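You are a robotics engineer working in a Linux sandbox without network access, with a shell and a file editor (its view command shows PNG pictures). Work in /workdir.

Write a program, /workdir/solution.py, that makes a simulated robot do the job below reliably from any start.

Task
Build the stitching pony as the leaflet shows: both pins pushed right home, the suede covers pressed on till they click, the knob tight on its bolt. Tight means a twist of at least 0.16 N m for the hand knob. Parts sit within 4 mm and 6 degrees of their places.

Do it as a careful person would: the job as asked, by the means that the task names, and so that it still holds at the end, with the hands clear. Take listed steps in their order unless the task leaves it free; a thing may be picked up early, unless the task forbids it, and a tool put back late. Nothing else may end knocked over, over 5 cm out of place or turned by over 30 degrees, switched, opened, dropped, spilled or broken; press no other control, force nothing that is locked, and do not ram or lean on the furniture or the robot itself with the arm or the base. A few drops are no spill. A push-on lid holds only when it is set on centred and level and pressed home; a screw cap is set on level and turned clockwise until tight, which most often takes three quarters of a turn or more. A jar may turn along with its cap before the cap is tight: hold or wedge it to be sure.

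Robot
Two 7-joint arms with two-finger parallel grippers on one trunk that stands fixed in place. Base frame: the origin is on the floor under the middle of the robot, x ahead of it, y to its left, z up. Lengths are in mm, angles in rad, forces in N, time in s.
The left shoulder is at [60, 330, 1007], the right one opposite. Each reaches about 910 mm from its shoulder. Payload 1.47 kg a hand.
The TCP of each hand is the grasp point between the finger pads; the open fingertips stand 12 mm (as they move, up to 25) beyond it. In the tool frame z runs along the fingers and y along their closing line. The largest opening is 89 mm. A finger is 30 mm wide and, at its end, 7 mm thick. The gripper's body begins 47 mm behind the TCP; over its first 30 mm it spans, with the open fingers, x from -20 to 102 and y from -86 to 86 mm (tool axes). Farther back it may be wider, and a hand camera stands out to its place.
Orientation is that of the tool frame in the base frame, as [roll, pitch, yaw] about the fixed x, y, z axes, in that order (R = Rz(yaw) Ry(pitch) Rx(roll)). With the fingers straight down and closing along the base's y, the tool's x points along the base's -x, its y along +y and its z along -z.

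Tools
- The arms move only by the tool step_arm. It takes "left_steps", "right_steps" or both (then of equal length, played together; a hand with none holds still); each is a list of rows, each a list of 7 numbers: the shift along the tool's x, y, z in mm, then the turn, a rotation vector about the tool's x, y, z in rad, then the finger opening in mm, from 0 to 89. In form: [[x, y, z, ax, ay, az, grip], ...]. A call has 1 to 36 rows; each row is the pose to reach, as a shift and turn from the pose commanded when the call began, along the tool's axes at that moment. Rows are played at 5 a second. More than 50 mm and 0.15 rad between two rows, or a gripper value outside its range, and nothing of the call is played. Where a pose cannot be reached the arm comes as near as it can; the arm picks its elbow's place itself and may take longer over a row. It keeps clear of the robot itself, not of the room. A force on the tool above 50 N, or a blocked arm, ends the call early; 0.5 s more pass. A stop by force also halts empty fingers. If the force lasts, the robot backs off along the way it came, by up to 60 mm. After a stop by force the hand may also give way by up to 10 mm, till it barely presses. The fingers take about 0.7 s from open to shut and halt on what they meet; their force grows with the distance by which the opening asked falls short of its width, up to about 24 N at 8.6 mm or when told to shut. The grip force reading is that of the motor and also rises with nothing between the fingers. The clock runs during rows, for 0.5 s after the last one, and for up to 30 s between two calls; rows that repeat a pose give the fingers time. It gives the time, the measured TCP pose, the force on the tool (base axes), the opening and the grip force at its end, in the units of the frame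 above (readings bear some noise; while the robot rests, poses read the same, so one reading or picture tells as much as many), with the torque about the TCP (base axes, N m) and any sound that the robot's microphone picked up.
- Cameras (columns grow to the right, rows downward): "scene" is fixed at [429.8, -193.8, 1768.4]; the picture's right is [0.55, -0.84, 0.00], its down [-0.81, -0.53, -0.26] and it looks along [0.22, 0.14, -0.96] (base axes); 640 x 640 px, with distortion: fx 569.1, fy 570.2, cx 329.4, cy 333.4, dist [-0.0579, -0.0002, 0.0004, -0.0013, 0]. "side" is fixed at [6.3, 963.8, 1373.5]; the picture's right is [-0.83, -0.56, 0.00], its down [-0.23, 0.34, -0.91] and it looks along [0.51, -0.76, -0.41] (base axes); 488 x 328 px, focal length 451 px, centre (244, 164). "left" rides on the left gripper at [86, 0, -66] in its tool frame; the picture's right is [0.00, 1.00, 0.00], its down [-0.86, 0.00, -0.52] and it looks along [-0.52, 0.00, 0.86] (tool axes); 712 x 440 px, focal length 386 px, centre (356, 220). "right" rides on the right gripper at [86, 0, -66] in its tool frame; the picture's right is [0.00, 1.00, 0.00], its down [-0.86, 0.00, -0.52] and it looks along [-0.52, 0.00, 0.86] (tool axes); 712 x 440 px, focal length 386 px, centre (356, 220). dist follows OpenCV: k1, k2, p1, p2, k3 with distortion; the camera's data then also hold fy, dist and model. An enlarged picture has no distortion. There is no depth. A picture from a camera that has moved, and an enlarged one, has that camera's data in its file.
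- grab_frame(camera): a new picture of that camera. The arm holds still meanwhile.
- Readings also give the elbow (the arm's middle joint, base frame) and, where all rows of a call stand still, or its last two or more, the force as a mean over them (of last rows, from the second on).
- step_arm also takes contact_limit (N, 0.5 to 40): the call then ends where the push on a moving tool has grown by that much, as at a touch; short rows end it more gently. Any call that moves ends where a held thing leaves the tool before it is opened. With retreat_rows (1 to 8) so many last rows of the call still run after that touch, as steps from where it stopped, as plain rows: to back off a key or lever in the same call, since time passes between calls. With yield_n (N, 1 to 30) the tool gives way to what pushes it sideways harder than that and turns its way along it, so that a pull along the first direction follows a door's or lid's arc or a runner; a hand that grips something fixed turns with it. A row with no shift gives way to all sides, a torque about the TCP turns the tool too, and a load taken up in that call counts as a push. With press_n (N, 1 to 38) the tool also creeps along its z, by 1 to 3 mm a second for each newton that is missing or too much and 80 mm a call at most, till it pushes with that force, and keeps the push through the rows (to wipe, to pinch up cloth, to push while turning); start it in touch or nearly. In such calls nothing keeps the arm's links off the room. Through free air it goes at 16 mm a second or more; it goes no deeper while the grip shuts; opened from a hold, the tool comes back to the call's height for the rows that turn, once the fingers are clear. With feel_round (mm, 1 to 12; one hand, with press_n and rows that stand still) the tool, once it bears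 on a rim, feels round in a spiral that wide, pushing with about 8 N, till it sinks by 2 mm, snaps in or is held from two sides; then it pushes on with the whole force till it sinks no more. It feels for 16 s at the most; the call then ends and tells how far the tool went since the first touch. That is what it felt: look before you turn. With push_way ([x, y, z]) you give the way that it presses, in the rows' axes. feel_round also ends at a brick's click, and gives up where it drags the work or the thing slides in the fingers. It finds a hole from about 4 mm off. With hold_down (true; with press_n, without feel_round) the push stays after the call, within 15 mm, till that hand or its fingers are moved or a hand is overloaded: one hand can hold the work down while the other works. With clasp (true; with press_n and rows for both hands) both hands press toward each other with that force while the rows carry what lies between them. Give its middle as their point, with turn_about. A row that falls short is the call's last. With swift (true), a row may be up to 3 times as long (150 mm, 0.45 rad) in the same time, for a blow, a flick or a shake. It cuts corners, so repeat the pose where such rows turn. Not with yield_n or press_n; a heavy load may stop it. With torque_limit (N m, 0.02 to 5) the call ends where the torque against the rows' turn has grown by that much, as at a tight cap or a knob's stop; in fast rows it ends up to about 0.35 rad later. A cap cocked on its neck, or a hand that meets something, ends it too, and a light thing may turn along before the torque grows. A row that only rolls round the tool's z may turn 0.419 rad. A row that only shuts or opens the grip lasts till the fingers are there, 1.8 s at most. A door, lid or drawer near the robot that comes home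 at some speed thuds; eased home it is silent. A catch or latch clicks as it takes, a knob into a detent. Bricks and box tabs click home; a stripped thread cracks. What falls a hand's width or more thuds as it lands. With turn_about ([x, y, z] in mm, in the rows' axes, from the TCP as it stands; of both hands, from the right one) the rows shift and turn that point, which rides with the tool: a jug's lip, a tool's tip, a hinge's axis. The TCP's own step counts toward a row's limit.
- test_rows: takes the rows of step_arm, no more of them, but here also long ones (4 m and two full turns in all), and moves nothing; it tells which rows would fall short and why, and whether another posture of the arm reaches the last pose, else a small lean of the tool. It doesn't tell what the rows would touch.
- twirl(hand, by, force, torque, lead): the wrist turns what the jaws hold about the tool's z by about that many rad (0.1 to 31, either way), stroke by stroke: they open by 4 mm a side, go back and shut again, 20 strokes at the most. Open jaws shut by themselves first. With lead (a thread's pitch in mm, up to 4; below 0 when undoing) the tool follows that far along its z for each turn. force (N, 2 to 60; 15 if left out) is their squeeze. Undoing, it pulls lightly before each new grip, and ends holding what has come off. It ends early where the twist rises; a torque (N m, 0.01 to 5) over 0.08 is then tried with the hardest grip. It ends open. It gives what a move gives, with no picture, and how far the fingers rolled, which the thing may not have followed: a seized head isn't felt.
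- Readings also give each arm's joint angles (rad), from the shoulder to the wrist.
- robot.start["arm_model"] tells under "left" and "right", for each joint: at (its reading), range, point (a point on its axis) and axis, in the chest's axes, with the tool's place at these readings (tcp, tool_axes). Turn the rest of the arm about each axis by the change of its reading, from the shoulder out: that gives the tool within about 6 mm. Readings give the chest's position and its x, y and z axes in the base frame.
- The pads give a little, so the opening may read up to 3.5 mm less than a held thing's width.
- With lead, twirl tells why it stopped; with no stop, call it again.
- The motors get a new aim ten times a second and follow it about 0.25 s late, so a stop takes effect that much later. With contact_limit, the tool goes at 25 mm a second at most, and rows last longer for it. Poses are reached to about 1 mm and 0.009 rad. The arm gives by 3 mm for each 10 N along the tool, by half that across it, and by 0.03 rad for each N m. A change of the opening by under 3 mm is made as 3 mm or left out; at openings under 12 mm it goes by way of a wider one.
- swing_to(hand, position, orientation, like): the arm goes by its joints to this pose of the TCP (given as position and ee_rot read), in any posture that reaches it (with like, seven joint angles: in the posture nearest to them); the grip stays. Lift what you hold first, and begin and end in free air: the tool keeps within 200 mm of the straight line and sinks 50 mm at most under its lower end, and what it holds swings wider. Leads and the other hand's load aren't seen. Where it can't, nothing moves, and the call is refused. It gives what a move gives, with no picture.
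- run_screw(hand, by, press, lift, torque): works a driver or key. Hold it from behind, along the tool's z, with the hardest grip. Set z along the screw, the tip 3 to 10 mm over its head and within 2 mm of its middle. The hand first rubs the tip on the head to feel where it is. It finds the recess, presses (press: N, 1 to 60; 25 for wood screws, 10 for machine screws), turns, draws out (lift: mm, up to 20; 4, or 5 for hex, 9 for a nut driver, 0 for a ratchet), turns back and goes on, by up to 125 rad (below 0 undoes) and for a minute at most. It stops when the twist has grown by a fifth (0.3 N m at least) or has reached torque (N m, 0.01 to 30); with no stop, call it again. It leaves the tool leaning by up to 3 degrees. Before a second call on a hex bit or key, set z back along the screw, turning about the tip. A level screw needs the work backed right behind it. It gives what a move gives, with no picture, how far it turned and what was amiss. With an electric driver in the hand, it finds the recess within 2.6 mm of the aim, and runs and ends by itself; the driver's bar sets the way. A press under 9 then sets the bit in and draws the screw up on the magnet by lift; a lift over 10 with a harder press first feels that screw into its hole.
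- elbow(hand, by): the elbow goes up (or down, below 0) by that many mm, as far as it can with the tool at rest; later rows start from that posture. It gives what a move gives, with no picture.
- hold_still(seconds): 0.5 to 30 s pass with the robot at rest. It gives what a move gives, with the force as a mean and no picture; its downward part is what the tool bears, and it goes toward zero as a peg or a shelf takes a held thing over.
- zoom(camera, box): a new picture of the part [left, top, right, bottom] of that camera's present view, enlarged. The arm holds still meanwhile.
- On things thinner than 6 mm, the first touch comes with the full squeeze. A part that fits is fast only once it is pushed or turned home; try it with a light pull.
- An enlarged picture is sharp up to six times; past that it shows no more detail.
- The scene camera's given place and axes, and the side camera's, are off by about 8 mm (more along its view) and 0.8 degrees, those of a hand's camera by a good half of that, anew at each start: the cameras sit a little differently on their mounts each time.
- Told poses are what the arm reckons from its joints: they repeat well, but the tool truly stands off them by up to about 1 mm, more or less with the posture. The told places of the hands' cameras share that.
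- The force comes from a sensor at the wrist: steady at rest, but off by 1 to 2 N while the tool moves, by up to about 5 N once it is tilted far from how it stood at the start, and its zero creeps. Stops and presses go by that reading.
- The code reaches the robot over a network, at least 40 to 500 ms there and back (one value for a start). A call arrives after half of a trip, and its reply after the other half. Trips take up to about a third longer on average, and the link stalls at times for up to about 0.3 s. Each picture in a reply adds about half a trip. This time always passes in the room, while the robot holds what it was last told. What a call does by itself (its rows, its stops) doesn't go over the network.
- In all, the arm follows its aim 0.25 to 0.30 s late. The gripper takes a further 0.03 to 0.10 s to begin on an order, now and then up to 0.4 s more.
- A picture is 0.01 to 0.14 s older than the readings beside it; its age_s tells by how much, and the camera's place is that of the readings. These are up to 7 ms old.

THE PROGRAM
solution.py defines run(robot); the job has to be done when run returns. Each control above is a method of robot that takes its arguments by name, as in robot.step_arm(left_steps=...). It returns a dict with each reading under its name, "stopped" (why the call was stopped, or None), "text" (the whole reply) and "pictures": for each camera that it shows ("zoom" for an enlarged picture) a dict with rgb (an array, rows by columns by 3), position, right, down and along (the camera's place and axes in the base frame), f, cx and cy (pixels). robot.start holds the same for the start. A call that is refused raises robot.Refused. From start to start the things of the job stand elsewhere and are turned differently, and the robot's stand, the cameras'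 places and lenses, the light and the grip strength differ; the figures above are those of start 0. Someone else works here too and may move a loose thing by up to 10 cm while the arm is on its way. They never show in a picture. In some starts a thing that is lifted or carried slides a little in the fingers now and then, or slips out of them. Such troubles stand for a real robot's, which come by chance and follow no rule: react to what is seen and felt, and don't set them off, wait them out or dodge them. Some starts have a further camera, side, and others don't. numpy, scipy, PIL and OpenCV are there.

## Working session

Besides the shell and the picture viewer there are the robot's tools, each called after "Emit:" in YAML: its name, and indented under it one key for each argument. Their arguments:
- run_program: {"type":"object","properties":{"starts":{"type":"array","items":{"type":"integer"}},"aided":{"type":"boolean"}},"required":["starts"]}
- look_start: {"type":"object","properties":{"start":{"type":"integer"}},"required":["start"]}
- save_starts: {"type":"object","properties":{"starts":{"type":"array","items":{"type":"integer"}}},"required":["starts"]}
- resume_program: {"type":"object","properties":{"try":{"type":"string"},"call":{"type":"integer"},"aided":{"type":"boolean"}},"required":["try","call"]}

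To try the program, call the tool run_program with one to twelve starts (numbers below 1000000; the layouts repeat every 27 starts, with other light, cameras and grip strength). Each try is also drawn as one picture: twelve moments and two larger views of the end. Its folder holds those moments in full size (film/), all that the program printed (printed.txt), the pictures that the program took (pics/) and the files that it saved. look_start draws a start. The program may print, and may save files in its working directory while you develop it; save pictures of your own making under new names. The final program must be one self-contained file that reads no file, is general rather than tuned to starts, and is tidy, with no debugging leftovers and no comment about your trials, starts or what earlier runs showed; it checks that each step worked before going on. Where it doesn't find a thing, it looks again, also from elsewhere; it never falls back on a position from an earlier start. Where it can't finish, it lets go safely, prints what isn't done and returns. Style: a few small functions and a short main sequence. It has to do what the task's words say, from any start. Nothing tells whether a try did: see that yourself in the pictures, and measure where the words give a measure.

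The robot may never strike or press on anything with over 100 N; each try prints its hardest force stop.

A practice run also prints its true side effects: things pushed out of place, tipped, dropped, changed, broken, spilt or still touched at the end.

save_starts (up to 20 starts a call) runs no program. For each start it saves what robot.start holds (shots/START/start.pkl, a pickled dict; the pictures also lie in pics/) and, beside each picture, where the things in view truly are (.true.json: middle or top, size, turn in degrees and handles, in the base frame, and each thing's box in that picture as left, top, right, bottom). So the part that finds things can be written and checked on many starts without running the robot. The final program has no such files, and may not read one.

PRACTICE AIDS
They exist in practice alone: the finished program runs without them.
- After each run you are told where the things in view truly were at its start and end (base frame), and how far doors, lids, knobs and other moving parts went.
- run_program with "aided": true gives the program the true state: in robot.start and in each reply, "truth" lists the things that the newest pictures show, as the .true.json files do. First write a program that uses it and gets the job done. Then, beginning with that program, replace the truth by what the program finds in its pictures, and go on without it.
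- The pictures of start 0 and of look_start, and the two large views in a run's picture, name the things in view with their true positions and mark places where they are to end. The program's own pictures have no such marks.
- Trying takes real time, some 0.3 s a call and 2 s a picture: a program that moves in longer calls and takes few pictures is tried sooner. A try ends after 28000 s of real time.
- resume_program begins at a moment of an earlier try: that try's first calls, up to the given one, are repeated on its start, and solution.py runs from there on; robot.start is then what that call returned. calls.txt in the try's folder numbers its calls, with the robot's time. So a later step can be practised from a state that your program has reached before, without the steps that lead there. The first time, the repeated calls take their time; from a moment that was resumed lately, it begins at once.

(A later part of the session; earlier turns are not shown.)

```bash
cd /workdir && cat src/i_seats.py src/j_hands.py
```

```text
# ---------------------------------------------------------------- where the parts go

# On the base: the place, the way in, how deep that is, the part that receives it and the one to hold against the push.
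FITS = {
    "spacer": (shift(0, 0, 18), -Z, 40, "base", None),
    "jaw": (shift(-23.3, 0, 26), -Z, 48, "base", None),
    "pin": (frame(X, Y, (-43.6, 12, 43)), X, 74, "base", "base"),
    "cover": (shift(-9.3, 0, 196), -Z, 20, "jaw", None),
    "bolt": (frame(X, Y, (-31.3, 0, 126)), X, 85.5, "jaw", "base"),
    "washer": (frame(X, Y, (34.1, 0, 126)), -X, 22.9, "bolt", "bolt"),
    "knob": (frame(X, Y, (46.5, 0, 126)), -X, 7.7, "bolt", "bolt"),
    "wax": (shift(100, 0, 6), -Z, 12, "base", None),
    "post": (shift(-100, 0, 6), -Z, 12, "base", None),
    "reel": (shift(-100, 0, 18), -Z, 58, "post", None)}
SPARE = {"washer": 3.3}  # how far the fingers may keep a part from its place
STANDOFF = 14
STROKE = rad(120)

# Where the boards hold parts: the board, the place on it and how deep that is.
HOLDERS = {
    "jaw": [("jaw board", shift(x, 85, 9) @ S, 28) for x in (-70, 20) for S in spins(2)],
    "pin": [("jaw board", frame(X, Z, (-75, -25, 25)), 6), ("parts board", frame(-X, Z, (69.7, -95, 25)), 6)],
    "bolt": [("jaw board", frame(X, Z, (-46, -95.3, 25)), 6)],
    "washer": [("parts board", frame(X, Z, (-75.5, -15, 23)), 7)]}

# Which of its own directions may point up when a part is set down for a new grasp, if not just z.
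STANDS = {"spacer": (Z, -Z, X, Y), "cover": (Z, -Z, X), "pin": (X, Z), "bolt": (X, Z), "knob": (Z, -Z), "post": (Z, X)}


class Seat:
    """A place for a part, on a carrier or else on the table. The host is the part that receives it."""

    def __init__(self, cell, kind, place, carrier=None, way=-Z, depth=0, host=None, steady=None, price=0):
        self.kind, self.place, self.carrier, self.way, self.depth = kind, place, carrier, way, depth
        self.host, self.steady, self.price = host or carrier, steady, price
        self.spare = SPARE.get(kind, 0) if host else 0
        self.arms = cell.arms if not steady else [cell.left if self.axis[1] < 0 else cell.right]

    @property
    def axis(self):
        return self.carrier.T[:3, :3] @ self.way if self.carrier else self.way

    @property
    def T(self):
        T = self.carrier.T @ self.place if self.carrier else self.place
        if self.host is self.carrier:
            return T
        return shift(apply(self.host.T @ inv(self.carrier.T @ self.host.place), self.mouth(T)) - self.mouth(T)) @ T

    def mouth(self, T):
        """Where the part first meets its host on the way to this pose."""
        return T[:3, 3] + self.axis * ((SHAPES[self.kind].corners @ T[:3, :3].T @ self.axis).max() - self.depth)

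    def short(self, thing):
        """How far the part stands out of the seat; infinite if it isn't in line with it."""
        short = (apply(self.T, thing.shape.middle) - thing.middle) @ self.axis
        stray = thing.shape.distance(apply(inv(self.T) @ shift(short * self.axis) @ thing.T, thing.shape.corners)).max()
        return short if stray < 6 and short > -14 else np.inf

    def station(self, arm, thing, choice=None, T=None):
        T = shift(-self.spare * self.axis) @ (self.T if T is None else T)
        station = Station(arm, thing, T, -(self.depth + STANDOFF) * self.axis, choice)
        if self.kind == "knob" and self.steady:
            off_axis = norm(np.cross(station.tools[..., :3, 3] - self.T[:3, 3], self.axis), axis=-1)
            station.prices[(off_axis > 1) | (station.tools[..., :3, 2] @ self.axis < 0.999)] = np.inf
            station.stroke = STROKE
        return station


def open_seats(cell, kind):
    """The places on the pony where a part of this kind is still missing."""
    place, way, depth, host, steady = FITS[kind]
    seats = []
    for S in spins(PARTS.count(kind)):
        if not any(np.allclose(thing.place, S @ place) for thing in cell.built(kind)):
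            hosts = sorted(cell.built(host), key=lambda thing: norm((thing.place - S @ place)[:3, 3]))
            seats.append(Seat(cell, kind, S @ place, cell.base, apply(S, way), depth, hosts[0], steady and cell.built(steady)[0]))
    return seats


def base_price(cell, T):
    """How ill a pose suits the base: it is best between the boards and across the robot, with the post's end to the left."""
    (front, middle), (post,), (x, y, z) = table_front(cell), cell.loose("post"), T[:3, 3]
    room = gap(apply(T, cell.base.shape.spread(6)), cell.known(cell.base), 20, False).min()
    askew = norm(rotvec(T @ turn(np.pi / 2 * Z))) + abs(z - TABLE) / 10
    return (abs(x - max(front + 75, 530)) / 25 + abs(y - middle) / 30 + 8 * askew + max(70 - abs(x - post.middle[0]), 0) / 20
            + (20 / room if room > 3 else 50))


def base_seats(cell):
    front, middle = table_front(cell)
    poses = [shift(max(front + 75, 530) + x, middle + y, TABLE) @ turn((yaw - np.pi / 2) * Z)
             for x, y, yaw in itertools.product(range(-20, 200, 10), range(-30, 31, 10), (0, -0.15, 0.15))]
    return sorted([Seat(cell, "base", T, price=base_price(cell, T)) for T in poses], key=lambda seat: seat.price)[:3]


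def standing(shape, up):
    """The pose in which the shape rests at the origin on the side opposite to up."""
    planes, weight = ConvexHull(shape.corners).equations, shape.skin.mean(0)
    down = planes[(planes[:, :3] @ up / -(planes[:, :3] @ weight + planes[:, 3])).argmin(), :3]
    T = inv(frame(-down, X + Y + Z, shape.middle))
    return shift(0, 0, -lowest(shape, T[None])[0]) @ T


def free_spots(cell, thing):
    """Points on the table or on a board, in different regions, each with the radius of the free room round it."""
    front, middle = table_front(cell)
    origin, free = np.array([front, middle - 500]), np.pad(np.ones((240, 498), np.uint8), 1)
    for other in cell.known(thing):
        for k, hull in enumerate(other.shape.hulls):
            outline = cv2.convexHull(((apply(other.T, hull.points)[:, :2] - origin)[:, ::-1] / 2).astype(np.int32))
            cv2.drawContours(free, [outline], 0, 0, 1 if other.kind in BOARDS and k == 0 else cv2.FILLED)
    room = 2 * cv2.distanceTransform(free, cv2.DIST_L2, 5).ravel()
    points = origin + 2 * np.indices(free.shape).reshape(2, -1).T
    anchors = [(540, middle + y) for y in (-330, -180, 180, 330)] + [(660, middle + y) for y in (-130, 0, 130)]
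    for k in {(np.minimum(room, 65) - norm(points - anchor, axis=1) / 4).argmax() for anchor in anchors}:
        on_board = gap(np.r_[points[k], TABLE + 4], boards(cell), table=False) < 0
        yield np.r_[points[k], TABLE + 9 * on_board], room[k]


def stages(cell, thing):
    """Seats where a part can wait for a new grasp."""
    if thing is cell.base:
        return base_seats(cell)
    seats, spots = [], list(free_spots(cell, thing))
    for up in STANDS.get(thing.kind, (Z,)):
        T = standing(thing.shape, up)
        radius = norm(apply(T, thing.shape.corners)[:, :2], axis=1).max()
        tippy = apply(T, thing.shape.corners)[:, 2].max() / radius / 2
        seats += [Seat(cell, thing.kind, shift(spot) @ S @ T, price=tippy + 60 / room)
                  for spot, room in spots if room > radius + 6 for S in spins(12)]
    for kind, place, depth in HOLDERS.get(thing.kind, ()):
        seat = Seat(cell, thing.kind, place, cell.loose(kind)[0], depth=depth)
        if seat.short(thing) > 5 and gap(apply(seat.T, thing.shape.skin), cell.known(thing, seat.carrier), table=False).min() > 4:
            seats.append(seat)
    return seats


def plan_via_stage(cell, thing, starts, ends):
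    """A plan that sets the part down so that a second grasp can serve one of the end stations, or at least is likelier to."""
    def outlook(seat):
        there, on = (min([(offers[seat][s.arm] + s.prices.min(0)).min() for s in stations], default=0) for stations in (starts, ends))
        return seat.price + there + min(on, 12 + sum(min(offer.min(), 5) for offer in offers[seat].values()))

    seats, fallback = stages(cell, thing), None
    offers = {seat: {arm: seat.station(arm, thing).prices.min(0) + grasps(thing.kind)[2] for arm in cell.arms} for seat in seats}
    for seat in seats:
        seat.price += cell.random.random()
    for _ in range(min(len(seats), 16)):
        seats.remove(seat := min(seats, key=outlook))
        stations = {arm: seat.station(arm, thing) for arm in cell.arms}
        if plan := cheapest([(start, stations[start.arm]) for start in starts]):
            if not ends or cheapest([(stations[end.arm], end) for end in ends]):
                return plan, seat
            fallback = fallback or (plan, seat)
        for other in seats:
            other.price += norm(apply(other.T, thing.shape.middle) - apply(seat.T, thing.shape.middle)) < 30
    return fallback


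def way_out(thing, seats):
    """The shift that frees a part: back along its way in if it is part way into a seat, else upward."""
    for seat in seats:
        if seat.short(thing) < seat.depth:
            return -(seat.depth + STANDOFF - seat.short(thing)) * seat.axis
    return 60 * Z


def plan_move(cell, thing, seats):
    """A plan that takes the part to the first of the seats that one grasp can serve, else to a stage, and that seat."""
    starts = {arm: Station(arm, thing, thing.T, way_out(thing, seats)) for arm in cell.arms}
    ends = [[seat.station(arm, thing) for arm in seat.arms] for seat in seats]
    for seat, stations in zip(seats, ends):
        if plan := cheapest([(starts[end.arm], end) for end in stations]):
            return plan, seat
    return plan_via_stage(cell, thing, list(starts.values()), ends and ends[0])


def burden(cell, thing):
    """A loose part that lies on this one, if there is any."""
    rising = carry([shift(0, 0, z) @ thing.T for z in (6, 12, 20, 30)], thing.shape.skin)
    for other in cell.loose(*RESTS):
        if other is not thing and other.sure and gap(rising, [other], table=False).min() < min(gap(apply(thing.T, thing.shape.skin), [other], table=False).min() - 1, -2):
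            return other


def neighbour(cell, thing):
    """A loose part that stands close to this one, if there is any."""
    near = [other for other in cell.loose(*RESTS) if other is not thing and other.sure
            and gap(apply(thing.T, thing.shape.skin), [other], 40, False).min() < 35]
    return near[cell.random.integers(len(near))] if near else None


def next_part(cell, kind):
    """The loose part of this kind to take next, and the open seats in the order that leaves its twin the nearer one."""
    def rank(thing):
        entered = any(seat.short(thing) < seat.depth for seat in seats)
        return not entered, not thing.sure, bool(burden(cell, thing)), thing.T[2, 2] > 0.995, -thing.T[2, 0]

    seats = open_seats(cell, kind)
    thing, *twins = sorted(cell.loose(kind), key=rank)
    sign, point = (-1, twins[0].middle) if twins and twins[0].sure else (1, thing.middle)
    return thing, sorted(seats, key=lambda seat: sign * norm(seat.T[:3, 3] - point))


# ---------------------------------------------------------------- taking, measuring and letting go

NUDGED = trust((0.004, 0.004, 0.03), (2, 2, 1))
DRIFT = trust(0.002, 1)
FINE = (4, 2.5, 1.5, 1.2)


def recheck(cell, thing, views, weight, poses=()):
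    """Correct a thing's pose by the views, and make sure that it is still there, or at one of the other poses."""
    copy, others = cell.looks_of(thing)
    copy = best_fit([copy, *map(copy.at, poses)], views, weight, FINE, others).thing
    fit({copy: weight, **{view.lens: DRIFT for view in views if view.lens.kind == "own lens"}}, views, FINE[1:], others)
    if (confirmed(copy, views, others) - 0.42).sum() < -5:
        thing.sure = thing.place is not None
        raise Trouble(f"the {thing.kind} isn't where it was")
    cell.move(thing, copy.T)


def see_load(arm, views):
    """Measure how the load sits between the fingers: about as it did, unless the pictures clearly show that it has slid."""
    thing, pads, others = arm.load, (fingertip(arm.span) - 8) * Z, arm.cell.known(arm.load)
    slips = [np.eye(4)] + [turn(s * angle * Y, pads) for s in SIDES for angle in (0.15, 0.35)]
    slips += [shift(6 * s * way) for s in SIDES for way in (X, Z)]
    weight = trust((0.03, 0.12, 0.03), (3, 0.5, 3), arm.T, apply(arm.T, pads) - thing.middle)
    kept = best_fit([thing.at(thing.T)], views, 20 * weight, FINE, others)
    slid = best_fit([thing.at(arm.T @ slip @ arm.hold) for slip in slips], views, weight, FINE, others, thing)
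    thing.T = (slid if slid.evidence > kept.evidence + 8 else kept).thing.T
    arm.carry(thing)


def see_seat(arm, seat):
    """Measure the seat's carrier and host in new pictures, and give these."""
    cell, views, mouth = arm.cell, [arm.picture()], seat.mouth(seat.T)
    if seat.carrier:
        views += [] if arm.other.parked else [arm.other.picture()]
        if in_sight(mouth[None], cell.scene.eye, arm.body()[:2] + arm.other.body()[:2], 5)[0]:
            views.append(cell.picture(mouth, 120))
        for view in views[1:]:
            view.lens = Thing("own lens", view.lens.T, view.lens.shape)
        recheck(cell, seat.carrier, views, NUDGED, [shift(by * seat.axis) @ seat.carrier.T for by in (6, 12) if seat.steady])
    if seat.host is not seat.carrier:
        seat.host.T = seat.carrier.T @ seat.host.place
        recheck(cell, seat.host, views, trust(0.015, 0.5, lever=seat.host.T[:3, 3] - seat.host.middle))
    return views


def watch(arm, seat):
    """Bring the idle hand's camera to where it sees the seat's mouth from the side that the working hand's camera can't tell."""
    mouth, side = seat.mouth(seat.T), arm.T[:3, 1] if seat.axis[2] < -0.5 else np.cross(Z, seat.axis)
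    side = unit(side * (1, 1, 0)) * np.sign(side @ (arm.other.chain.shoulder - mouth))
    with contextlib.suppress(Trouble):
        arm.other.look(mouth - 12 * seat.axis, 190, side + 0.45 * Z + 0.5 * unit(arm.T[:3, 2] * (1, 1, 0)) * (not seat.steady))


def grip(plan, thing):
    """Shut the hand on a thing as planned, after a last look at it."""
    arm, grasp = plan.arm, inv(thing.T) @ plan.start
    arm.open(opening(plan.width))
    arm.go(*plan.source.path(plan.start), but=[thing])
    recheck(arm.cell, thing, [arm.picture()], trust(0.02, 1))
    tool = thing.T @ grasp
    arm.line(tool @ shift(0, 0, -30), 20) or arm.line(tool, 4, contact_limit=7)
    if norm((arm.T - tool)[:3, 3]) < 3:
        arm.open(0)
        if abs(arm.width - plan.width) < 3.5:
            arm.span = arm.width
            return grasp
    arm.open(opening(plan.width))
    arm.line(tool @ shift(0, 0, -HOVER), 15)
    raise Trouble(f"the {arm.name} hand got no good hold on the {thing.kind}")


def pick(plan, thing):
    arm = plan.arm
    arm.other.park()
    grasp = grip(plan, thing)
    thing.T = arm.T @ inv(grasp)
    arm.carry(thing)
    if stopped := arm.line(shift(plan.source.way) @ arm.aim, 8):
        raise Trouble(f"the {thing.kind} doesn't come free: {stopped}")
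    see_load(arm, [arm.picture()])


def steady(arm, thing):
    """Hold a part of the pony, with the fingers side by side so that they don't lift it."""
    station = Station(arm, thing, thing.T, 0 * Z)
    station.prices += 3 * np.abs(station.tools[..., 2, 1])
    if not (plan := cheapest([(station, station)])):
        raise Trouble(f"the {arm.name} hand can't get at the {thing.kind}")
    grip(plan, thing)
    arm.reserve(arm.T)


def let_go(arm):
    width, arm.span = arm.span, None
    arm.carry(None)
    arm.open(opening(width))
    arm.line(arm.aim @ shift(0, 0, -HOVER), 12)
    arm.reserve()
```

```bash
cd /workdir && cat src/k_fitting.py src/z_main.py
```

```text
# ---------------------------------------------------------------- fitting parts

PROBES = np.vstack([0 * Z, ring(1.3, 0, 5)[[0, 2, 4, 1, 3]], ring(2.5, 0, 7)[[3, 0, 4, 1, 5, 2, 6]]])
CLICK = 32
PITCH, TIGHT = 1.5, 0.28


def push(arm, tool, axis, force, pace=1.6):
    """Go along the axis through the tool pose until the push has grown by the force."""
    return arm.line(shift((4 + 0.3 * force) * axis) @ tool, pace, contact_limit=force)


def insert(arm, seat, aim):
    """Push the load into its seat; where it bears on a rim, measure again and try a little to the side."""
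    thing, out = arm.load, seat.depth + 4
    force, enough = (10, 10) if thing.kind == "cover" and seat.host else (6, 5)
    for probe in PROBES if seat.host else PROBES[:2]:
        see_load(arm, see_seat(arm, seat))
        tool = shift(apply(frame(seat.axis, X), probe) * (1 if out > seat.depth - 4 else 0.5)) @ aim()
        if gap(apply(tool, hand_points(arm.width, 4)), arm.obstacles()).min() < -2 - seat.spare:
            raise Trouble(f"the {thing.kind} sits askew in the hand")
        arm.line(shift(-out * seat.axis) @ tool, 6)
        push(arm, tool, seat.axis, force)
        if seat.short(thing) < enough:
            see_load(arm, see_seat(arm, seat))
        if seat.short(thing) < enough:
            return
        out = min((apply(seat.T, thing.shape.middle) - thing.middle) @ seat.axis, seat.depth + 1) + 4
        arm.line(shift(-4 * seat.axis) @ arm.aim, 3)
    raise Trouble(f"the {thing.kind} doesn't go in")


def screw(arm, angle, pace, lead=PITCH, **options):
    """Roll the tool by the angle, following the thread. Gives how far it turned, and whether that was stopped."""
    start, angles = arm.aim, np.linspace(0, angle, int(abs(angle) / pace) + 2)[1:]
    stopped = arm.play([start @ turn(a * Z) @ shift(0, 0, lead * a / 2 / np.pi) for a in angles], **options)
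    return rotvec(inv(start) @ arm.aim)[2], bool(stopped)


def start_thread(arm):
    """Turn the knob under a light push until a light pull shows that the thread has taken it."""
    start = arm.aim
    for force in (5, 8, 12):
        turned, _ = screw(arm, STROKE, 0.2, press_n=force)
        arm.load.fast = bool(arm.line(arm.aim @ shift(0, 0, -force - 7), 1.5, contact_limit=force + 2))
        if arm.load.fast:
            return
        screw(arm, -turned, 0.3)
        push(arm, start, start[:3, 2], 4)
    raise Trouble("the thread doesn't take the knob")


def put(plan, seat):
    """Carry the load to its seat and fit it there, while the other hand holds against a sideways push."""
    arm, thing = plan.arm, plan.arm.load
    spin = min(SYMMETRIES[thing.kind], key=lambda S: norm(rotvec(inv(seat.T @ S) @ plan.end @ arm.hold)))

    def aim():
        return seat.T @ spin @ inv(arm.hold)

    arm.go(*plan.target.path(aim())[::-1])
    arm.reserve(*plan.target.path(aim()))
    if seat.host:
        watch(arm, seat)
    if seat.steady:
        see_load(arm, see_seat(arm, seat))
        steady(arm.other, seat.steady)
    try:
        insert(arm, seat, aim)
        if seat.host and thing.kind == "cover":
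            push(arm, aim(), seat.axis, CLICK, 1)
        if seat.host and thing.kind == "knob":
            start_thread(arm)
    except Trouble:
        if arm.load:
            arm.line(plan.target.path(aim())[-1], 5)
        raise
    withdraw(arm, thing, seat)


def withdraw(arm, thing, seat):
    """Take both hands off, and look where the part has come to rest."""
    for hand in (arm, arm.other):
        if hand.span is not None:
            let_go(hand)
    if seat.carrier:
        views, home = see_seat(arm, seat), seat.T @ frame(Z, (inv(seat.T) @ thing.T)[:3, 0])
        home = min(home @ SYMMETRIES[thing.kind], key=lambda T: norm(rotvec(inv(T) @ thing.T)))
        recheck(arm.cell, thing, views, trust(0.02, 1), [shift(-by * seat.axis) @ home for by in np.arange(-10, seat.depth, 5)])


def pokes(thing, seat):
    """The poses of the shut hand, in the part's frame, at which the fingertips bear on the middle of the part's back."""
    axis, tools = seat.T[:3, :3].T @ seat.axis, []
    back = thing.shape.middle + axis * ((thing.shape.corners - thing.shape.middle) @ axis).min()
    for way, spin in itertools.product(np.vstack([Z, ring(0.35, 1, 8), ring(0.7, 1, 8)]), spins(12)):
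        T = frame(axis, X + Y) @ frame(way, X) @ spin
        tips = apply(T, fingers(0).corners)
        tools.append(shift(back - tips[tips @ axis > (tips @ axis).max() - 0.4].mean(0)) @ T)
    return np.array(tools), np.zeros(len(tools)), 6 * (1 - np.array(tools)[:, :3, 2] @ axis)


def press(cell, thing, seat):
    """Push a part right home with the fingertips."""
    stations = [seat.station(arm, thing, pokes(thing, seat)) for arm in seat.arms]
    if not (plan := cheapest([(station, station) for station in stations])):
        raise Trouble(f"no hand can press on the {thing.kind}")
    arm, hover, poke = plan.arm, plan.start @ shift(0, 0, -HOVER), inv(seat.T) @ plan.start
    arm.other.park()
    arm.open(0)
    arm.go(hover, plan.start)
    arm.reserve(hover, plan.start)
    if seat.steady:
        steady(arm.other, seat.steady)
    see_seat(arm, seat)
    arm.line(shift(-STANDOFF * seat.axis) @ seat.T @ poke, 15)
    pressed = push(arm, seat.T @ poke, seat.axis, CLICK if thing.kind == "cover" else 10, 1)
    short = ((seat.T @ poke)[:3, 3] - arm.T[:3, 3]) @ seat.axis
    arm.line(shift(-STANDOFF * seat.axis) @ seat.T @ poke, 5)
    arm.line(hover, 15)
    arm.reserve()
    thing.T = shift((seat.short(thing) - short) * seat.axis) @ thing.T
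    withdraw(arm, thing, seat)
    thing.fast = thing.kind == "cover" and bool(pressed) and short < 2


def twist_tight(arm):
    """Turn the held knob stroke by stroke, slowly once it is snug, until the wrist feels the twist."""
    snug, idle = False, arm.read("moment")
    for _ in range(30):
        turned = 0
        while turned < STROKE - 0.03:
            angle, stopped = screw(arm, 0.08, 0.045) if snug else screw(arm, STROKE - turned, 0.3, torque_limit=0.15)
            turned, snug, twist = turned + angle, snug or stopped, (idle - arm.read("moment")) @ arm.T[:3, 2]
            if twist > TIGHT:
                return
        arm.open(opening(arm.span))
        screw(arm, -turned, 0.4, 0)
        snug, idle = twist > 0.1, arm.read("moment")
        arm.open(0)
        if abs(arm.width - arm.span) > 5:
            raise Trouble("the hand lost its hold on the knob")
    raise Trouble("the knob doesn't get tight")


def tighten(cell, knob, seat):
    """Screw the knob tight while the other hand holds the bolt's head."""
    (arm,), spin = seat.arms, inv(seat.T) @ knob.T
    knob.T = seat.T @ frame(Z, spin[:3, 0], spin[2, 3] * Z)
    steady(arm.other, seat.steady)
    station = seat.station(arm, knob, T=knob.T)
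    if not (plan := cheapest([(station, station)])):
        raise Trouble("no hand can get at the knob")
    grasp = grip(plan, knob)
    try:
        twist_tight(arm)
    finally:
        knob.T = arm.T @ inv(grasp)
    withdraw(arm, knob, seat)


# ---------------------------------------------------------------- the job

ORDER = ("spacer", "jaw", "pin", "cover", "bolt", "washer", "knob", "wax", "post", "reel")


def set_down(arm):
    """Put the load on a free spot, or failing that right below."""
    thing, choice = arm.load, (inv(arm.hold)[None], np.array([arm.span]), np.zeros(1))
    seats = {seat.station(arm, thing, choice): seat for seat in stages(arm.cell, thing)}
    for station, seat in seats.items():
        station.prices += seat.price / 2
    with contextlib.suppress(Trouble):
        if seats and (plan := cheapest([(station, station) for station in seats])):
            put(plan, seats[plan.target])
    if arm.load:
        arm.line(shift(0, 0, TABLE - arm.T[2, 3]) @ arm.aim, 4, contact_limit=5)
        let_go(arm)


def clear_hands(cell):
    """Let go of everything safely and park the arms."""
    for arm in sorted(cell.arms, key=lambda arm: bool(arm.load)):
        arm.reserve()
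        if arm.span is not None and (not arm.load or arm.load.fast):
            let_go(arm)
        elif not arm.parked:
            arm.back_off()
        if arm.load:
            set_down(arm)
        with contextlib.suppress(Trouble):
            arm.park()
    for arm in cell.arms:
        arm.park()


def fetch(cell, thing, seats):
    """Move a part to one of the seats; failing that, to a stage for a new grasp, or else move aside what is in its way."""
    other = burden(cell, thing)
    found = not other and plan_move(cell, thing, seats)
    if not found and (other := other or neighbour(cell, thing)):
        locate(cell, thing := other)
        found = plan_move(cell, thing, [])
    if not found:
        raise Trouble(f"no hand can get at the {thing.kind}")
    pick(found[0], thing)
    put(*found)
    return found[1]


def lay_base(cell):
    """Turn the base so that each hand can work on one of its ends. Gives whether it lies so."""
    locate(cell, cell.base)
    seats = base_seats(cell)
    if base_price(cell, cell.base.T) < seats[0].price + 1.5:
        cell.base.place = np.eye(4)
        return True
    fetch(cell, cell.base, seats)


def install(cell, kind):
    """Work on the next loose part of this kind. Gives whether none is left."""
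    thing, seats = next_part(cell, kind)
    locate(cell, thing)
    seat = min(seats, key=lambda seat: seat.short(thing))
    if not thing.fast and (seat.short(thing) > 3.5 or kind == "knob"):
        seat = fetch(cell, thing, seats)
        if seat not in seats:
            return False
    if kind == "knob":
        tighten(cell, thing, seat)
    elif not thing.fast and seat.short(thing) < 8 and (kind == "cover" or kind in ("pin", "bolt") and seat.short(thing) > 1.5):
        press(cell, thing, seat)
    if not thing.fast and (seat.short(thing) > 3.5 or kind == "cover"):
        raise Trouble(f"the {kind} isn't home")
    if kind != "knob":
        thing.T = cell.base.T @ seat.place
    cell.add(thing, seat.place)
    return not cell.loose(kind)


def persist(cell, step, *arguments):
    """Repeat a step until it tells that it is done, and start afresh after each trouble."""
    troubled = False
    for _ in range(14):
        try:
            if troubled:
                clear_hands(cell)
                if cell.built("base"):
                    locate(cell, cell.base)
            troubled = False
            if step(cell, *arguments):
                return
        except Trouble as trouble:
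            print(f"Starting this step afresh: {trouble}")
            troubled = True
    raise Trouble("it failed too often")


def run(robot):
    cell = Cell(robot)
    try:
        persist(cell, survey)
        persist(cell, lay_base)
        for kind in ORDER:
            persist(cell, install, kind)
        print("The pony is built.")
    except Trouble as trouble:
        print(f"Stopped, as {trouble}. Not done:", ", ".join(kind for kind in ORDER if len(cell.built(kind)) < PARTS.count(kind)))
    with contextlib.suppress(Trouble):
        clear_hands(cell)
```

```bash
cd /workdir && cat dev/debug.py dev/ctx.sh dev/t1.py dev/zoomev.py dev/rec.py dev/ed.py dev/build.py; ls runs | tail -30; df -h /workdir | tail -1
```

```text
import os,sys,time,pickle,traceback
exec(open('/workdir/dev/truth.py').read())
np.set_printoptions(precision=1,suppress=True,linewidth=200)
class D: n=0; cell=None; depth=0; truth=[]; pics=0
LOG=open('log.txt','w')
def say(*a):
    print(f"[{D.n} {D.cell.state['clock']:.0f}s c{time.process_time():.0f}]"+' '*D.depth,*a,file=LOG,flush=True)
_print=print
def print(*a,**k):
    if 'file' not in k: say('PRINT',*a)
    _print(*a,**k)
REC=open('rec.pkl','wb')
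def rec(**k): pickle.dump(dict(k,n=D.n),REC); REC.flush()
def slim(cell): return {k:v for k,v in cell.state.items() if k.startswith(('left_','right_','clock'))}
def wrap(name,owner=None):
    def deco(f):
        old=getattr(owner,name) if owner else globals()[name]
        def new(*a,**k): return f(old,*a,**k)
        setattr(owner,name,new) if owner else globals().__setitem__(name,new)
    return deco
@wrap('call',Cell)
def _(old,cell,c,**k):
    D.n+=1; D.cell=cell; before={a.name:(a.joints,a.aim) for a in cell.arms}; t0=cell.state['clock']
    try: r=old(cell,c,**k)
    except Trouble as e: say('REFUSED',str(e)[:150]); rec(what='refused',control=c,args=k,before=before,text=str(e)); raise
    if r.get('pictures'): D.pics+=1; rec(what='picture',k=D.pics,cam=k['camera'],pic={a:b for a,b in list(r['pictures'].values())[0].items() if a!='rgb'},state=slim(cell))
    else: rec(what='move',control=c,args=k,before=before,state=slim(cell),dt=cell.state['clock']-t0,stopped=r['stopped'])
    if r.get('truth'): D.truth=r['truth']
    extra=' | '.join(l for l in r['text'].split('\n') if l and not l.startswith(('left_','right_','clock','chest','right joints','left joints','taken','truth')))
    if extra and (c=='step_arm' or c=='swing_to' and r['stopped']): say('  >',extra.split('; the commanded')[0].replace('the force on the tool changed by as much as was asked','CONTACT')[:260])
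    return r
def terr(t):
    c=[np.array(x['centre']) for x in D.truth if NAMES.get(x['name'])==t.kind]
    return f" true{t.middle-min(c,key=lambda p:norm(p-t.middle))}" if c else ''
def shot(views,things,tag,but=()):
    ims=[]
    for v in views[:4]:
        im=np.clip(255*(v.levels[0]/255.)**0.75,0,255).astype(np.uint8); im=cv2.resize(im,None,fx=1.5,fy=1.5,interpolation=cv2.INTER_CUBIC)
        for t,col in zip(things,((0,255,0),(0,200,255),(255,0,255),(255,255,0))*5):
            P=apply(t.T,t.shape.outline(apply(inv(t.T),v.eye))[:,:3])
            if not len(P): continue
            P=P[in_sight(P,v.eye,[o for o in D.cell.known(t,*but)+v.blockers])]; uv,z=v.project(P)
            for u in (uv[(z>20)&v.covers(uv)]+.5)*1.5-.5: cv2.circle(im,(int(u[0]*16),int(u[1]*16)),16,col,-1,cv2.LINE_AA,4)
        ims.append(im if im.shape[0]<=660 else cv2.resize(im,(im.shape[1]*660//im.shape[0],660),interpolation=cv2.INTER_AREA))
    if ims: cv2.imwrite(f'd{D.n:04d}_{tag}.jpg',np.hstack([np.pad(i,((0,660-i.shape[0]),(0,0),(0,0))) for i in ims])[...,::-1],[1,85])
@wrap('__init__',View)
def _(old,v,*a,**k): old(v,*a,**k); v.k=D.pics
def pack(t): return (t.kind,t.T,t.place,t.sure,t.fast)
def dump(what,views,t,**k):
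    c=D.cell; rec(what=what,views=[(v.k,v.lens.T,v.lens.kind) for v in views],things=[pack(x) for x in c.things],thing=pack(t),index=c.things.index(t) if t in c.things else None,truth=D.truth,arms=[(a.T,a.hold,a.span,a.load and c.things.index(a.load)) for a in c.arms],**k)
def delta(t,T0): return f"d{t.middle-apply(T0,t.shape.middle)} r{np.degrees(rotvec(t.T@inv(T0)))}"
def share(t,views): c,o=D.cell.looks_of(t); m=confirmed(c,views,o); return f"share {m.mean():.2f}/{len(m)}"
@wrap('find')
def _(old,kind,views,*a,**k):
    t,s=old(kind,views,*a,**k); dump('find',views,t,area=a[0],share=s); say('find',kind,t.middle,'up',t.T[2,:3].round(2).tolist(),f'{s:.2f}',len(views),'views'+terr(t))
    if D.depth and len(views)<=4: shot(views,[t],'find_'+kind.replace(' ','_'),[x for x in D.cell.things if x not in a[1]])
    return t,s
@wrap('recheck')
def _(old,cell,t,views,*a):
    T0=t.T; dump('recheck',views,t,weight=a[0],poses=a[1:])
    try: old(cell,t,views,*a)
    finally: say('recheck',t.kind,delta(t,T0),share(t,views),len(views),'views'+terr(t)); (shot(views,[t],'re_'+t.kind.replace(' ','_')) if t.place is None else 0)
@wrap('see_load')
def _(old,arm,views):
    t=arm.load; T0=t.T; dump('load',views,t,arm=arm.name); old(arm,views); R=arm.T[:3,:3]
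    say('load',t.kind,'tool d',(t.middle-apply(T0,t.shape.middle))@R,'r',np.degrees(rotvec(t.T@inv(T0)))@R,share(t,views),len(views),'views'+terr(t))
    shot(views,[t]+[x for x in D.cell.built('base',*RESTS) if norm(x.middle-t.middle)<300],'load_'+t.kind)
@wrap('push')
def _(old,arm,tool,axis,force,pace=1.6):
    r=old(arm,tool,axis,force,pace); e=arm.T[:3,3]-tool[:3,3]
    say(f'push {force} short {-e@axis:.1f} side',e-axis*(e@axis),'F',arm.read('force'),'w',arm.read('width'),'stopped' if r else 'FREE'); return r
@wrap('screw')
def _(old,arm,angle,*a,**k):
    r=old(arm,angle,*a,**k); say(f"screw {angle:.2f} -> {r[0]:.2f} Mz {arm.read('moment')@arm.T[:3,2]:.3f} F",arm.read('force')@arm.T[:3,:3],'w',arm.read('width'),'at',arm.T[:3,3],'q7',arm.joints[6].round(2),'elbow',arm.read('elbow')); return r
@wrap('grip')
def _(old,plan,t):
    say('grip',t.kind,plan.arm.name,f'price {plan.price:.1f} w {plan.width}','z',plan.start[:3,2].round(2).tolist(),'->',plan.end[:3,2].round(2).tolist(),'local',(inv(t.T)@plan.start)[:3,3])
    try: return old(plan,t)
    finally: say(' width',plan.arm.read('width'),'F',plan.arm.read('force'))
@wrap('withdraw')
def _(old,arm,t,seat):
    old(arm,t,seat); say(f'rest {t.kind} short {seat.short(t):.1f} fast {t.fast}')
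@wrap('swing',Arm)
def _(old,arm,goal):
    t=arm.cell.state['clock']; old(arm,goal); e=np.abs(arm.joints-goal).max()
    d=norm(arm.chain.forward(arm.joints)[1]-arm.chain.forward(goal)[1],axis=1).max()
    if d>60: say(f'swing {arm.name} ended {e:.1f} rad, {d:.0f} mm off')
def nest(name):
    @wrap(name)
    def _(old,*a,**k):
        say(name.upper(),*[x.kind if isinstance(x,(Thing,Seat)) else x for x in a if isinstance(x,(Thing,Seat,str))],*[f'STAGE {x.T[:3,3]} up{x.T[2,:3]}' for x in a if isinstance(x,Seat) and x.carrier is not D.cell.base]); D.depth+=1
        try: return old(*a,**k)
        finally: D.depth-=1
for name in ('locate','put','steady','press','tighten','set_down','clear_hands','install','lay_base'): nest(name)
def keep(cell):
    T=cell.things
    pickle.dump(dict(n=D.n,things=[(t.kind,t.T,t.place,t.sure,t.fast) for t in T],arms=[(a.lens.T,a.lens.grey,a.grip,a.mount,a.aim) for a in cell.arms],scene=(cell.scene.lens.T,cell.scene.lens.grey),start=D.start,state={k:v for k,v in cell.state.items() if k!='pictures'}),open(f'ck{D.n}.pkl','wb'))
    say('checkpoint',D.n)
def restore(robot,path):
    d=pickle.load(open(path,'rb')); now=dict(robot.start); robot.start.update(d['start']); D.start=d['start']; cell=D.cell=Cell(robot); D.n=d['n']; cell.state.update(d['state']); cell.state.update(now)
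    for k,T,p,s,f in d['things']: t=Thing(k,T); t.place,t.sure,t.fast=p,s,f; cell.things.append(t)
    cell.base=cell.things[0]; [cell.add(t,t.place) for t in cell.built(*RESTS)[:1]]; cell.scene.lens.T,cell.scene.lens.grey=d['scene']
    for a,x in zip(cell.arms,d['arms']): a.lens.T,a.lens.grey,a.grip,a.mount,a.aim=x; a.T=a.reading()
    return cell
@wrap('clear_hands')
def _(old,cell):
    D.troubles=getattr(D,'troubles',0)+1
    if D.troubles>getattr(D,'most',9) or cell.state['clock']>2000: raise SystemExit('dev stop')
    old(cell)
@wrap('persist')
def _(old,cell,step,*a):
    if getattr(D,'resumed',0) and (step is survey or step is lay_base and cell.built('base') or a and not cell.loose(*a)): return
    if getattr(D,'stop',None) in a: raise Trouble('dev stop')
    old(cell,step,*a); keep(cell)
@wrap('run')
def _(old,robot):
    global Cell
    if RESUME:
        cell=restore(robot,RESUME); rec(what='start',start=D.start); D.resumed=1; Cell=lambda r:cell
    else:
        rec(what='start',start={k:v for k,v in robot.start.items() if k!='truth'}); D.start={k:v for k,v in robot.start.items() if k!='truth'}; D.cell=type('C',(),dict(state=robot.start))
    try: old(robot)
    except SystemExit: _print('DEV STOP')
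    except Exception: say(traceback.format_exc()); _print('CRASH',traceback.format_exc()[-300:])
    import resource; _print('cpu',round(time.process_time()),'MB',resource.getrusage(0).ru_maxrss//1024)
RESUME=None
#!/bin/bash
# ctx.sh RUN PATTERN BEFORE AFTER [nth]
n=$(grep -n "PRINT.*$2" /workdir/runs/$1/log.txt | sed -n "${5:-1}p" | cut -d: -f1)
sed -n "$((n-$3>0?n-$3:1)),$((n+$4))p" /workdir/runs/$1/log.txt | grep -v "CONTACT" | sed 's/ c[0-9]*\]/]/; s/ views//; s/  */ /g' | cut -c1-170
import pickle,numpy as np,sys
np.set_printoptions(precision=2,suppress=True)
def recs(run):
    f=open(f'/workdir/runs/{run}/rec.pkl','rb'); R=[]
    while True:
        try: R.append(pickle.load(f))
        except EOFError: return R
run,a,b=sys.argv[1],int(sys.argv[2]),int(sys.argv[3])
for r in recs(run):
    if r['what']=='move' and a<=r['n']<=b:
        s=r['state']; rows=r['args'].get('right_steps') or r['args'].get('left_steps')
        print(r['n'],r['control'][:4],'L' if 'left_steps' in r['args'] else 'R',np.array(rows[-1]) if rows else '',{k:v for k,v in r['args'].items() if k.endswith(('limit','_n'))},'STOP' if r['stopped'] else '','R',s['right_position'],s['right_force'],'L',s['left_position'],s['left_force'])
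exec(open('/workdir/dev/rec.py').read())
import sys
# zoomev.py RUN radius x,y,z(local point) n1 n2 ... : crops of 'load'/'recheck' events (after refit)
R=Run(sys.argv[1]); rad_=float(sys.argv[2]); pt=np.array(eval(sys.argv[3]),float); rows=[]
for n in map(int,sys.argv[4:]):
    r=[r for r in R.recs if r['what'] in ('load','recheck','find') and r['n']==n][-1]
    cell,views,t=R.event(r)
    if r['what']=='load': arm=getattr(cell,r['arm']); see_load(arm,views)
    if r['what']=='recheck':
        try: recheck(cell,t,views,r['weight'],*r['poses'])
        except Trouble as e: print(e)
    c=apply(t.T,pt); near=[t]+[x for x in cell.known(t) if x.kind not in ('wall','leaflet') and gap(c,[x],60,False)<40]
    ims=[]
    for v in views: ims+=[crop(v,[],c,rad_,330),crop(v,near,c,rad_,330)]
    rows.append(np.pad(np.hstack(ims),((0,0),(0,1980-330*len(ims)),(0,0))))
cv2.imwrite('/tmp/m.jpg',np.vstack(rows)[...,::-1])
exec(open('/workdir/dev/pics.py').read())
def records(run):
    out=[]
    with open(f'/workdir/runs/{run}/rec.pkl','rb') as f:
        while 1:
            try: out.append(pickle.load(f))
            except EOFError: return out
class Run:
    def __init__(s,run):
        s.run=run; s.recs=records(run); s.start=s.recs[0]['start']; s.cell=Cell(types.SimpleNamespace(start=s.start))
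        s.pics={r['k']:r for r in s.recs if r['what']=='picture'}
        s.files=sorted([f for f in glob.glob(f'/workdir/runs/{run}/pics/*.png') if '/000_' not in f],key=lambda f:int(f.split('/')[-1].split('_')[0]))[-len(s.pics):] if s.pics else []
        cks=sorted(glob.glob(f'/workdir/runs/{run}/ck*.pkl'))
        s.ck=pickle.load(open(cks[0],'rb')) if cks else None
    def view(s,k,T,kind='lens'):
        r=s.pics[k]; c=s.cell; c.state.update(r['state'])
        for a in c.arms: a.T=a.reading()
        p=dict(r['pic'],rgb=cv2.imread(s.files[k-1])[...,::-1]); L=lens(); L.T,L.kind=T,kind
        if r['cam']=='scene': v=View(p,L,c.left.body()+c.right.body()); L.grey=s.ck and s.ck['scene'][1]
        else:
            a=getattr(c,r['cam']); v=View(p,L); a.T=v.told@inv(a.mount); v.blockers=a.body()[2:]+a.other.body(); L.grey=s.ck and s.ck['arms'][a is c.right][1]
        v.rgb,v.cam=p['rgb'],r['cam']; return v
    def world(s,things,arms=()):
        c=s.cell; c.things=[]
        for k,T,p,su,f in things:
            if k=='clutter': continue
            t=Thing(k,T); t.place,t.sure,t.fast=p,su,f; c.things.append(t)
        c.base=c.loose('base')[0] if c.loose('base') else c.built('base')[0]
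        for t in c.built(*RESTS)[:1]: c.add(t,t.place)
        for a,(T,hold,span,load) in zip(c.arms,arms): a.T,a.hold,a.span,a.load=T,hold,span,c.things[load] if load is not None else None
    def event(s,r):
        views=[s.view(*v) for v in r['views']]; s.world(r['things'],r['arms'])
        return s.cell,views,s.cell.things[r['index']] if r['index'] is not None else Thing(*r['thing'][:2])
def sub(f,a,b,n=1):
    s=open('/workdir/src/'+f).read(); assert s.count(a)>=1,(f,a); open('/workdir/src/'+f,'w').write(s.replace(a,b) if n==0 else s.replace(a,b,n))
def between(f,a,b,new):
    s=open('/workdir/src/'+f).read(); i=s.index(a); j=s.index(b,i+1) if b else len(s); open('/workdir/src/'+f,'w').write(s[:i]+new+s[j:])
import glob,sys
def source(extra=(),main=True):
    fs=sorted(glob.glob('/workdir/src/*.py'))
    if not main: fs=[f for f in fs if 'z_main' not in f]
    return ''.join(open(f).read() for f in fs)+''.join('\n\n'+open(f).read() for f in extra)
if __name__=='__main__':
    open('/workdir/solution.py','w').write(source(sys.argv[1:]))
026_start14
026_start15
026_start16
026_start18
026_start6
026_start7
026_start8
026_start9
027_start17
028_start17
029_start17
029_start6
030_start14
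030_start17
031_start0
031_start14
031_start17
031_start6
032_start14
033_start14
034_start14
035_start6
036_start0
036_start1
036_start14
036_start17
036_start4
036_start6
036_start7
036_start9
/dev/vda        252G  4.6G   77G   6% /
```

```bash
cd /workdir && for r in 0 1 4 6 7 9 14 17; do echo "== $r"; grep PRINT runs/036_start$r/log.txt | sed 's/ c[0-9]*\]/]/; s/  */ /g; s/PRINT Starting this step afresh://' | cut -c1-120 | tr '\n' ';'; echo; done
```

```text
== 0
[500 722s]  the cover doesn't go in;[622 867s]  the cover doesn't go in;[889 1286s]  the thread doesn't take the knob;[965 1412s]  the thread doesn't take the knob;[1042 1541s]  the thread doesn't take the knob;[1094 1626s]  the bolt isn't where it was;[1141 1698s]  the bolt isn't where it was;[1191 1778s]  the bolt isn't where it was;[1242 1858s]  the bolt isn't where it was;[1322 1994s]  the thread doesn't take the knob;
== 1
[265 387s]  the jaw doesn't go in;[585 841s]  the cover isn't home;[609 880s]  the cover isn't home;[634 921s]  the cover isn't home;[659 963s]  the cover isn't home;[684 1003s]  the cover isn't home;[709 1044s]  the cover isn't home;[734 1085s]  the cover isn't home;[758 1126s]  the cover isn't home;[782 1165s]  the cover isn't home;
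== 4
[376 588s]  the cover isn't where it was;[596 943s]  the thread doesn't take the knob;[672 1067s]  the thread doesn't take the knob;[724 1145s]  the bolt isn't where it was;[800 1274s]  the thread doesn't take the knob;[877 1400s]  the thread doesn't take the knob;[929 1482s]  the bolt isn't where it was;[981 1565s]  the bolt isn't where it was;[1060 1702s]  the thread doesn't take the knob;[1112 1780s]  the bolt isn't where it was;
== 6
[530 862s]  the thread doesn't take the knob;[811 1297s] PRINT The pony is built.;
== 7
[424 670s]  the cover doesn't go in;[530 812s]  the cover doesn't go in;[639 965s]  the cover doesn't go in;[674 1024s]  the right hand got no good hold on the cover;[772 1161s]  the cover doesn't go in;[882 1321s]  the cover doesn't go in;[997 1480s]  the cover doesn't go in;[1104 1622s]  the cover doesn't go in;[1207 1764s]  the cover doesn't go in;[1318 1919s]  the cover doesn't go in;
== 9
[471 792s]  the left arm was stopped: a pose was out of reach;[600 966s]  the washer isn't home;[674 1099s]  the thread doesn't take the knob;[958 1560s] PRINT The pony is built.;
== 14
[504 825s]  the bolt doesn't go in;[602 996s]  the washer sits askew in the hand;[799 1296s]  the thread doesn't take the knob;[874 1432s]  the thread doesn't take the knob;[932 1534s]  the bolt isn't where it was;[989 1633s]  the bolt isn't where it was;[1048 1739s]  the bolt isn't where it was;[1136 1902s]  the thread doesn't take the knob;[1191 1992s]  the bolt isn't where it was;[1243 2079s]  the bolt isn't where it was;
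== 17
[254 388s]  the pin sits askew in the hand;[315 485s]  the pin sits askew in the hand;[533 823s]  the cover isn't home;[553 856s]  the cover isn't home;[574 891s]  the cover isn't home;[594 925s]  the cover isn't home;[614 959s]  the cover isn't home;[637 997s]  the cover isn't home;[658 1032s]  the cover isn't home;[679 1068s]  the cover isn't home;
```

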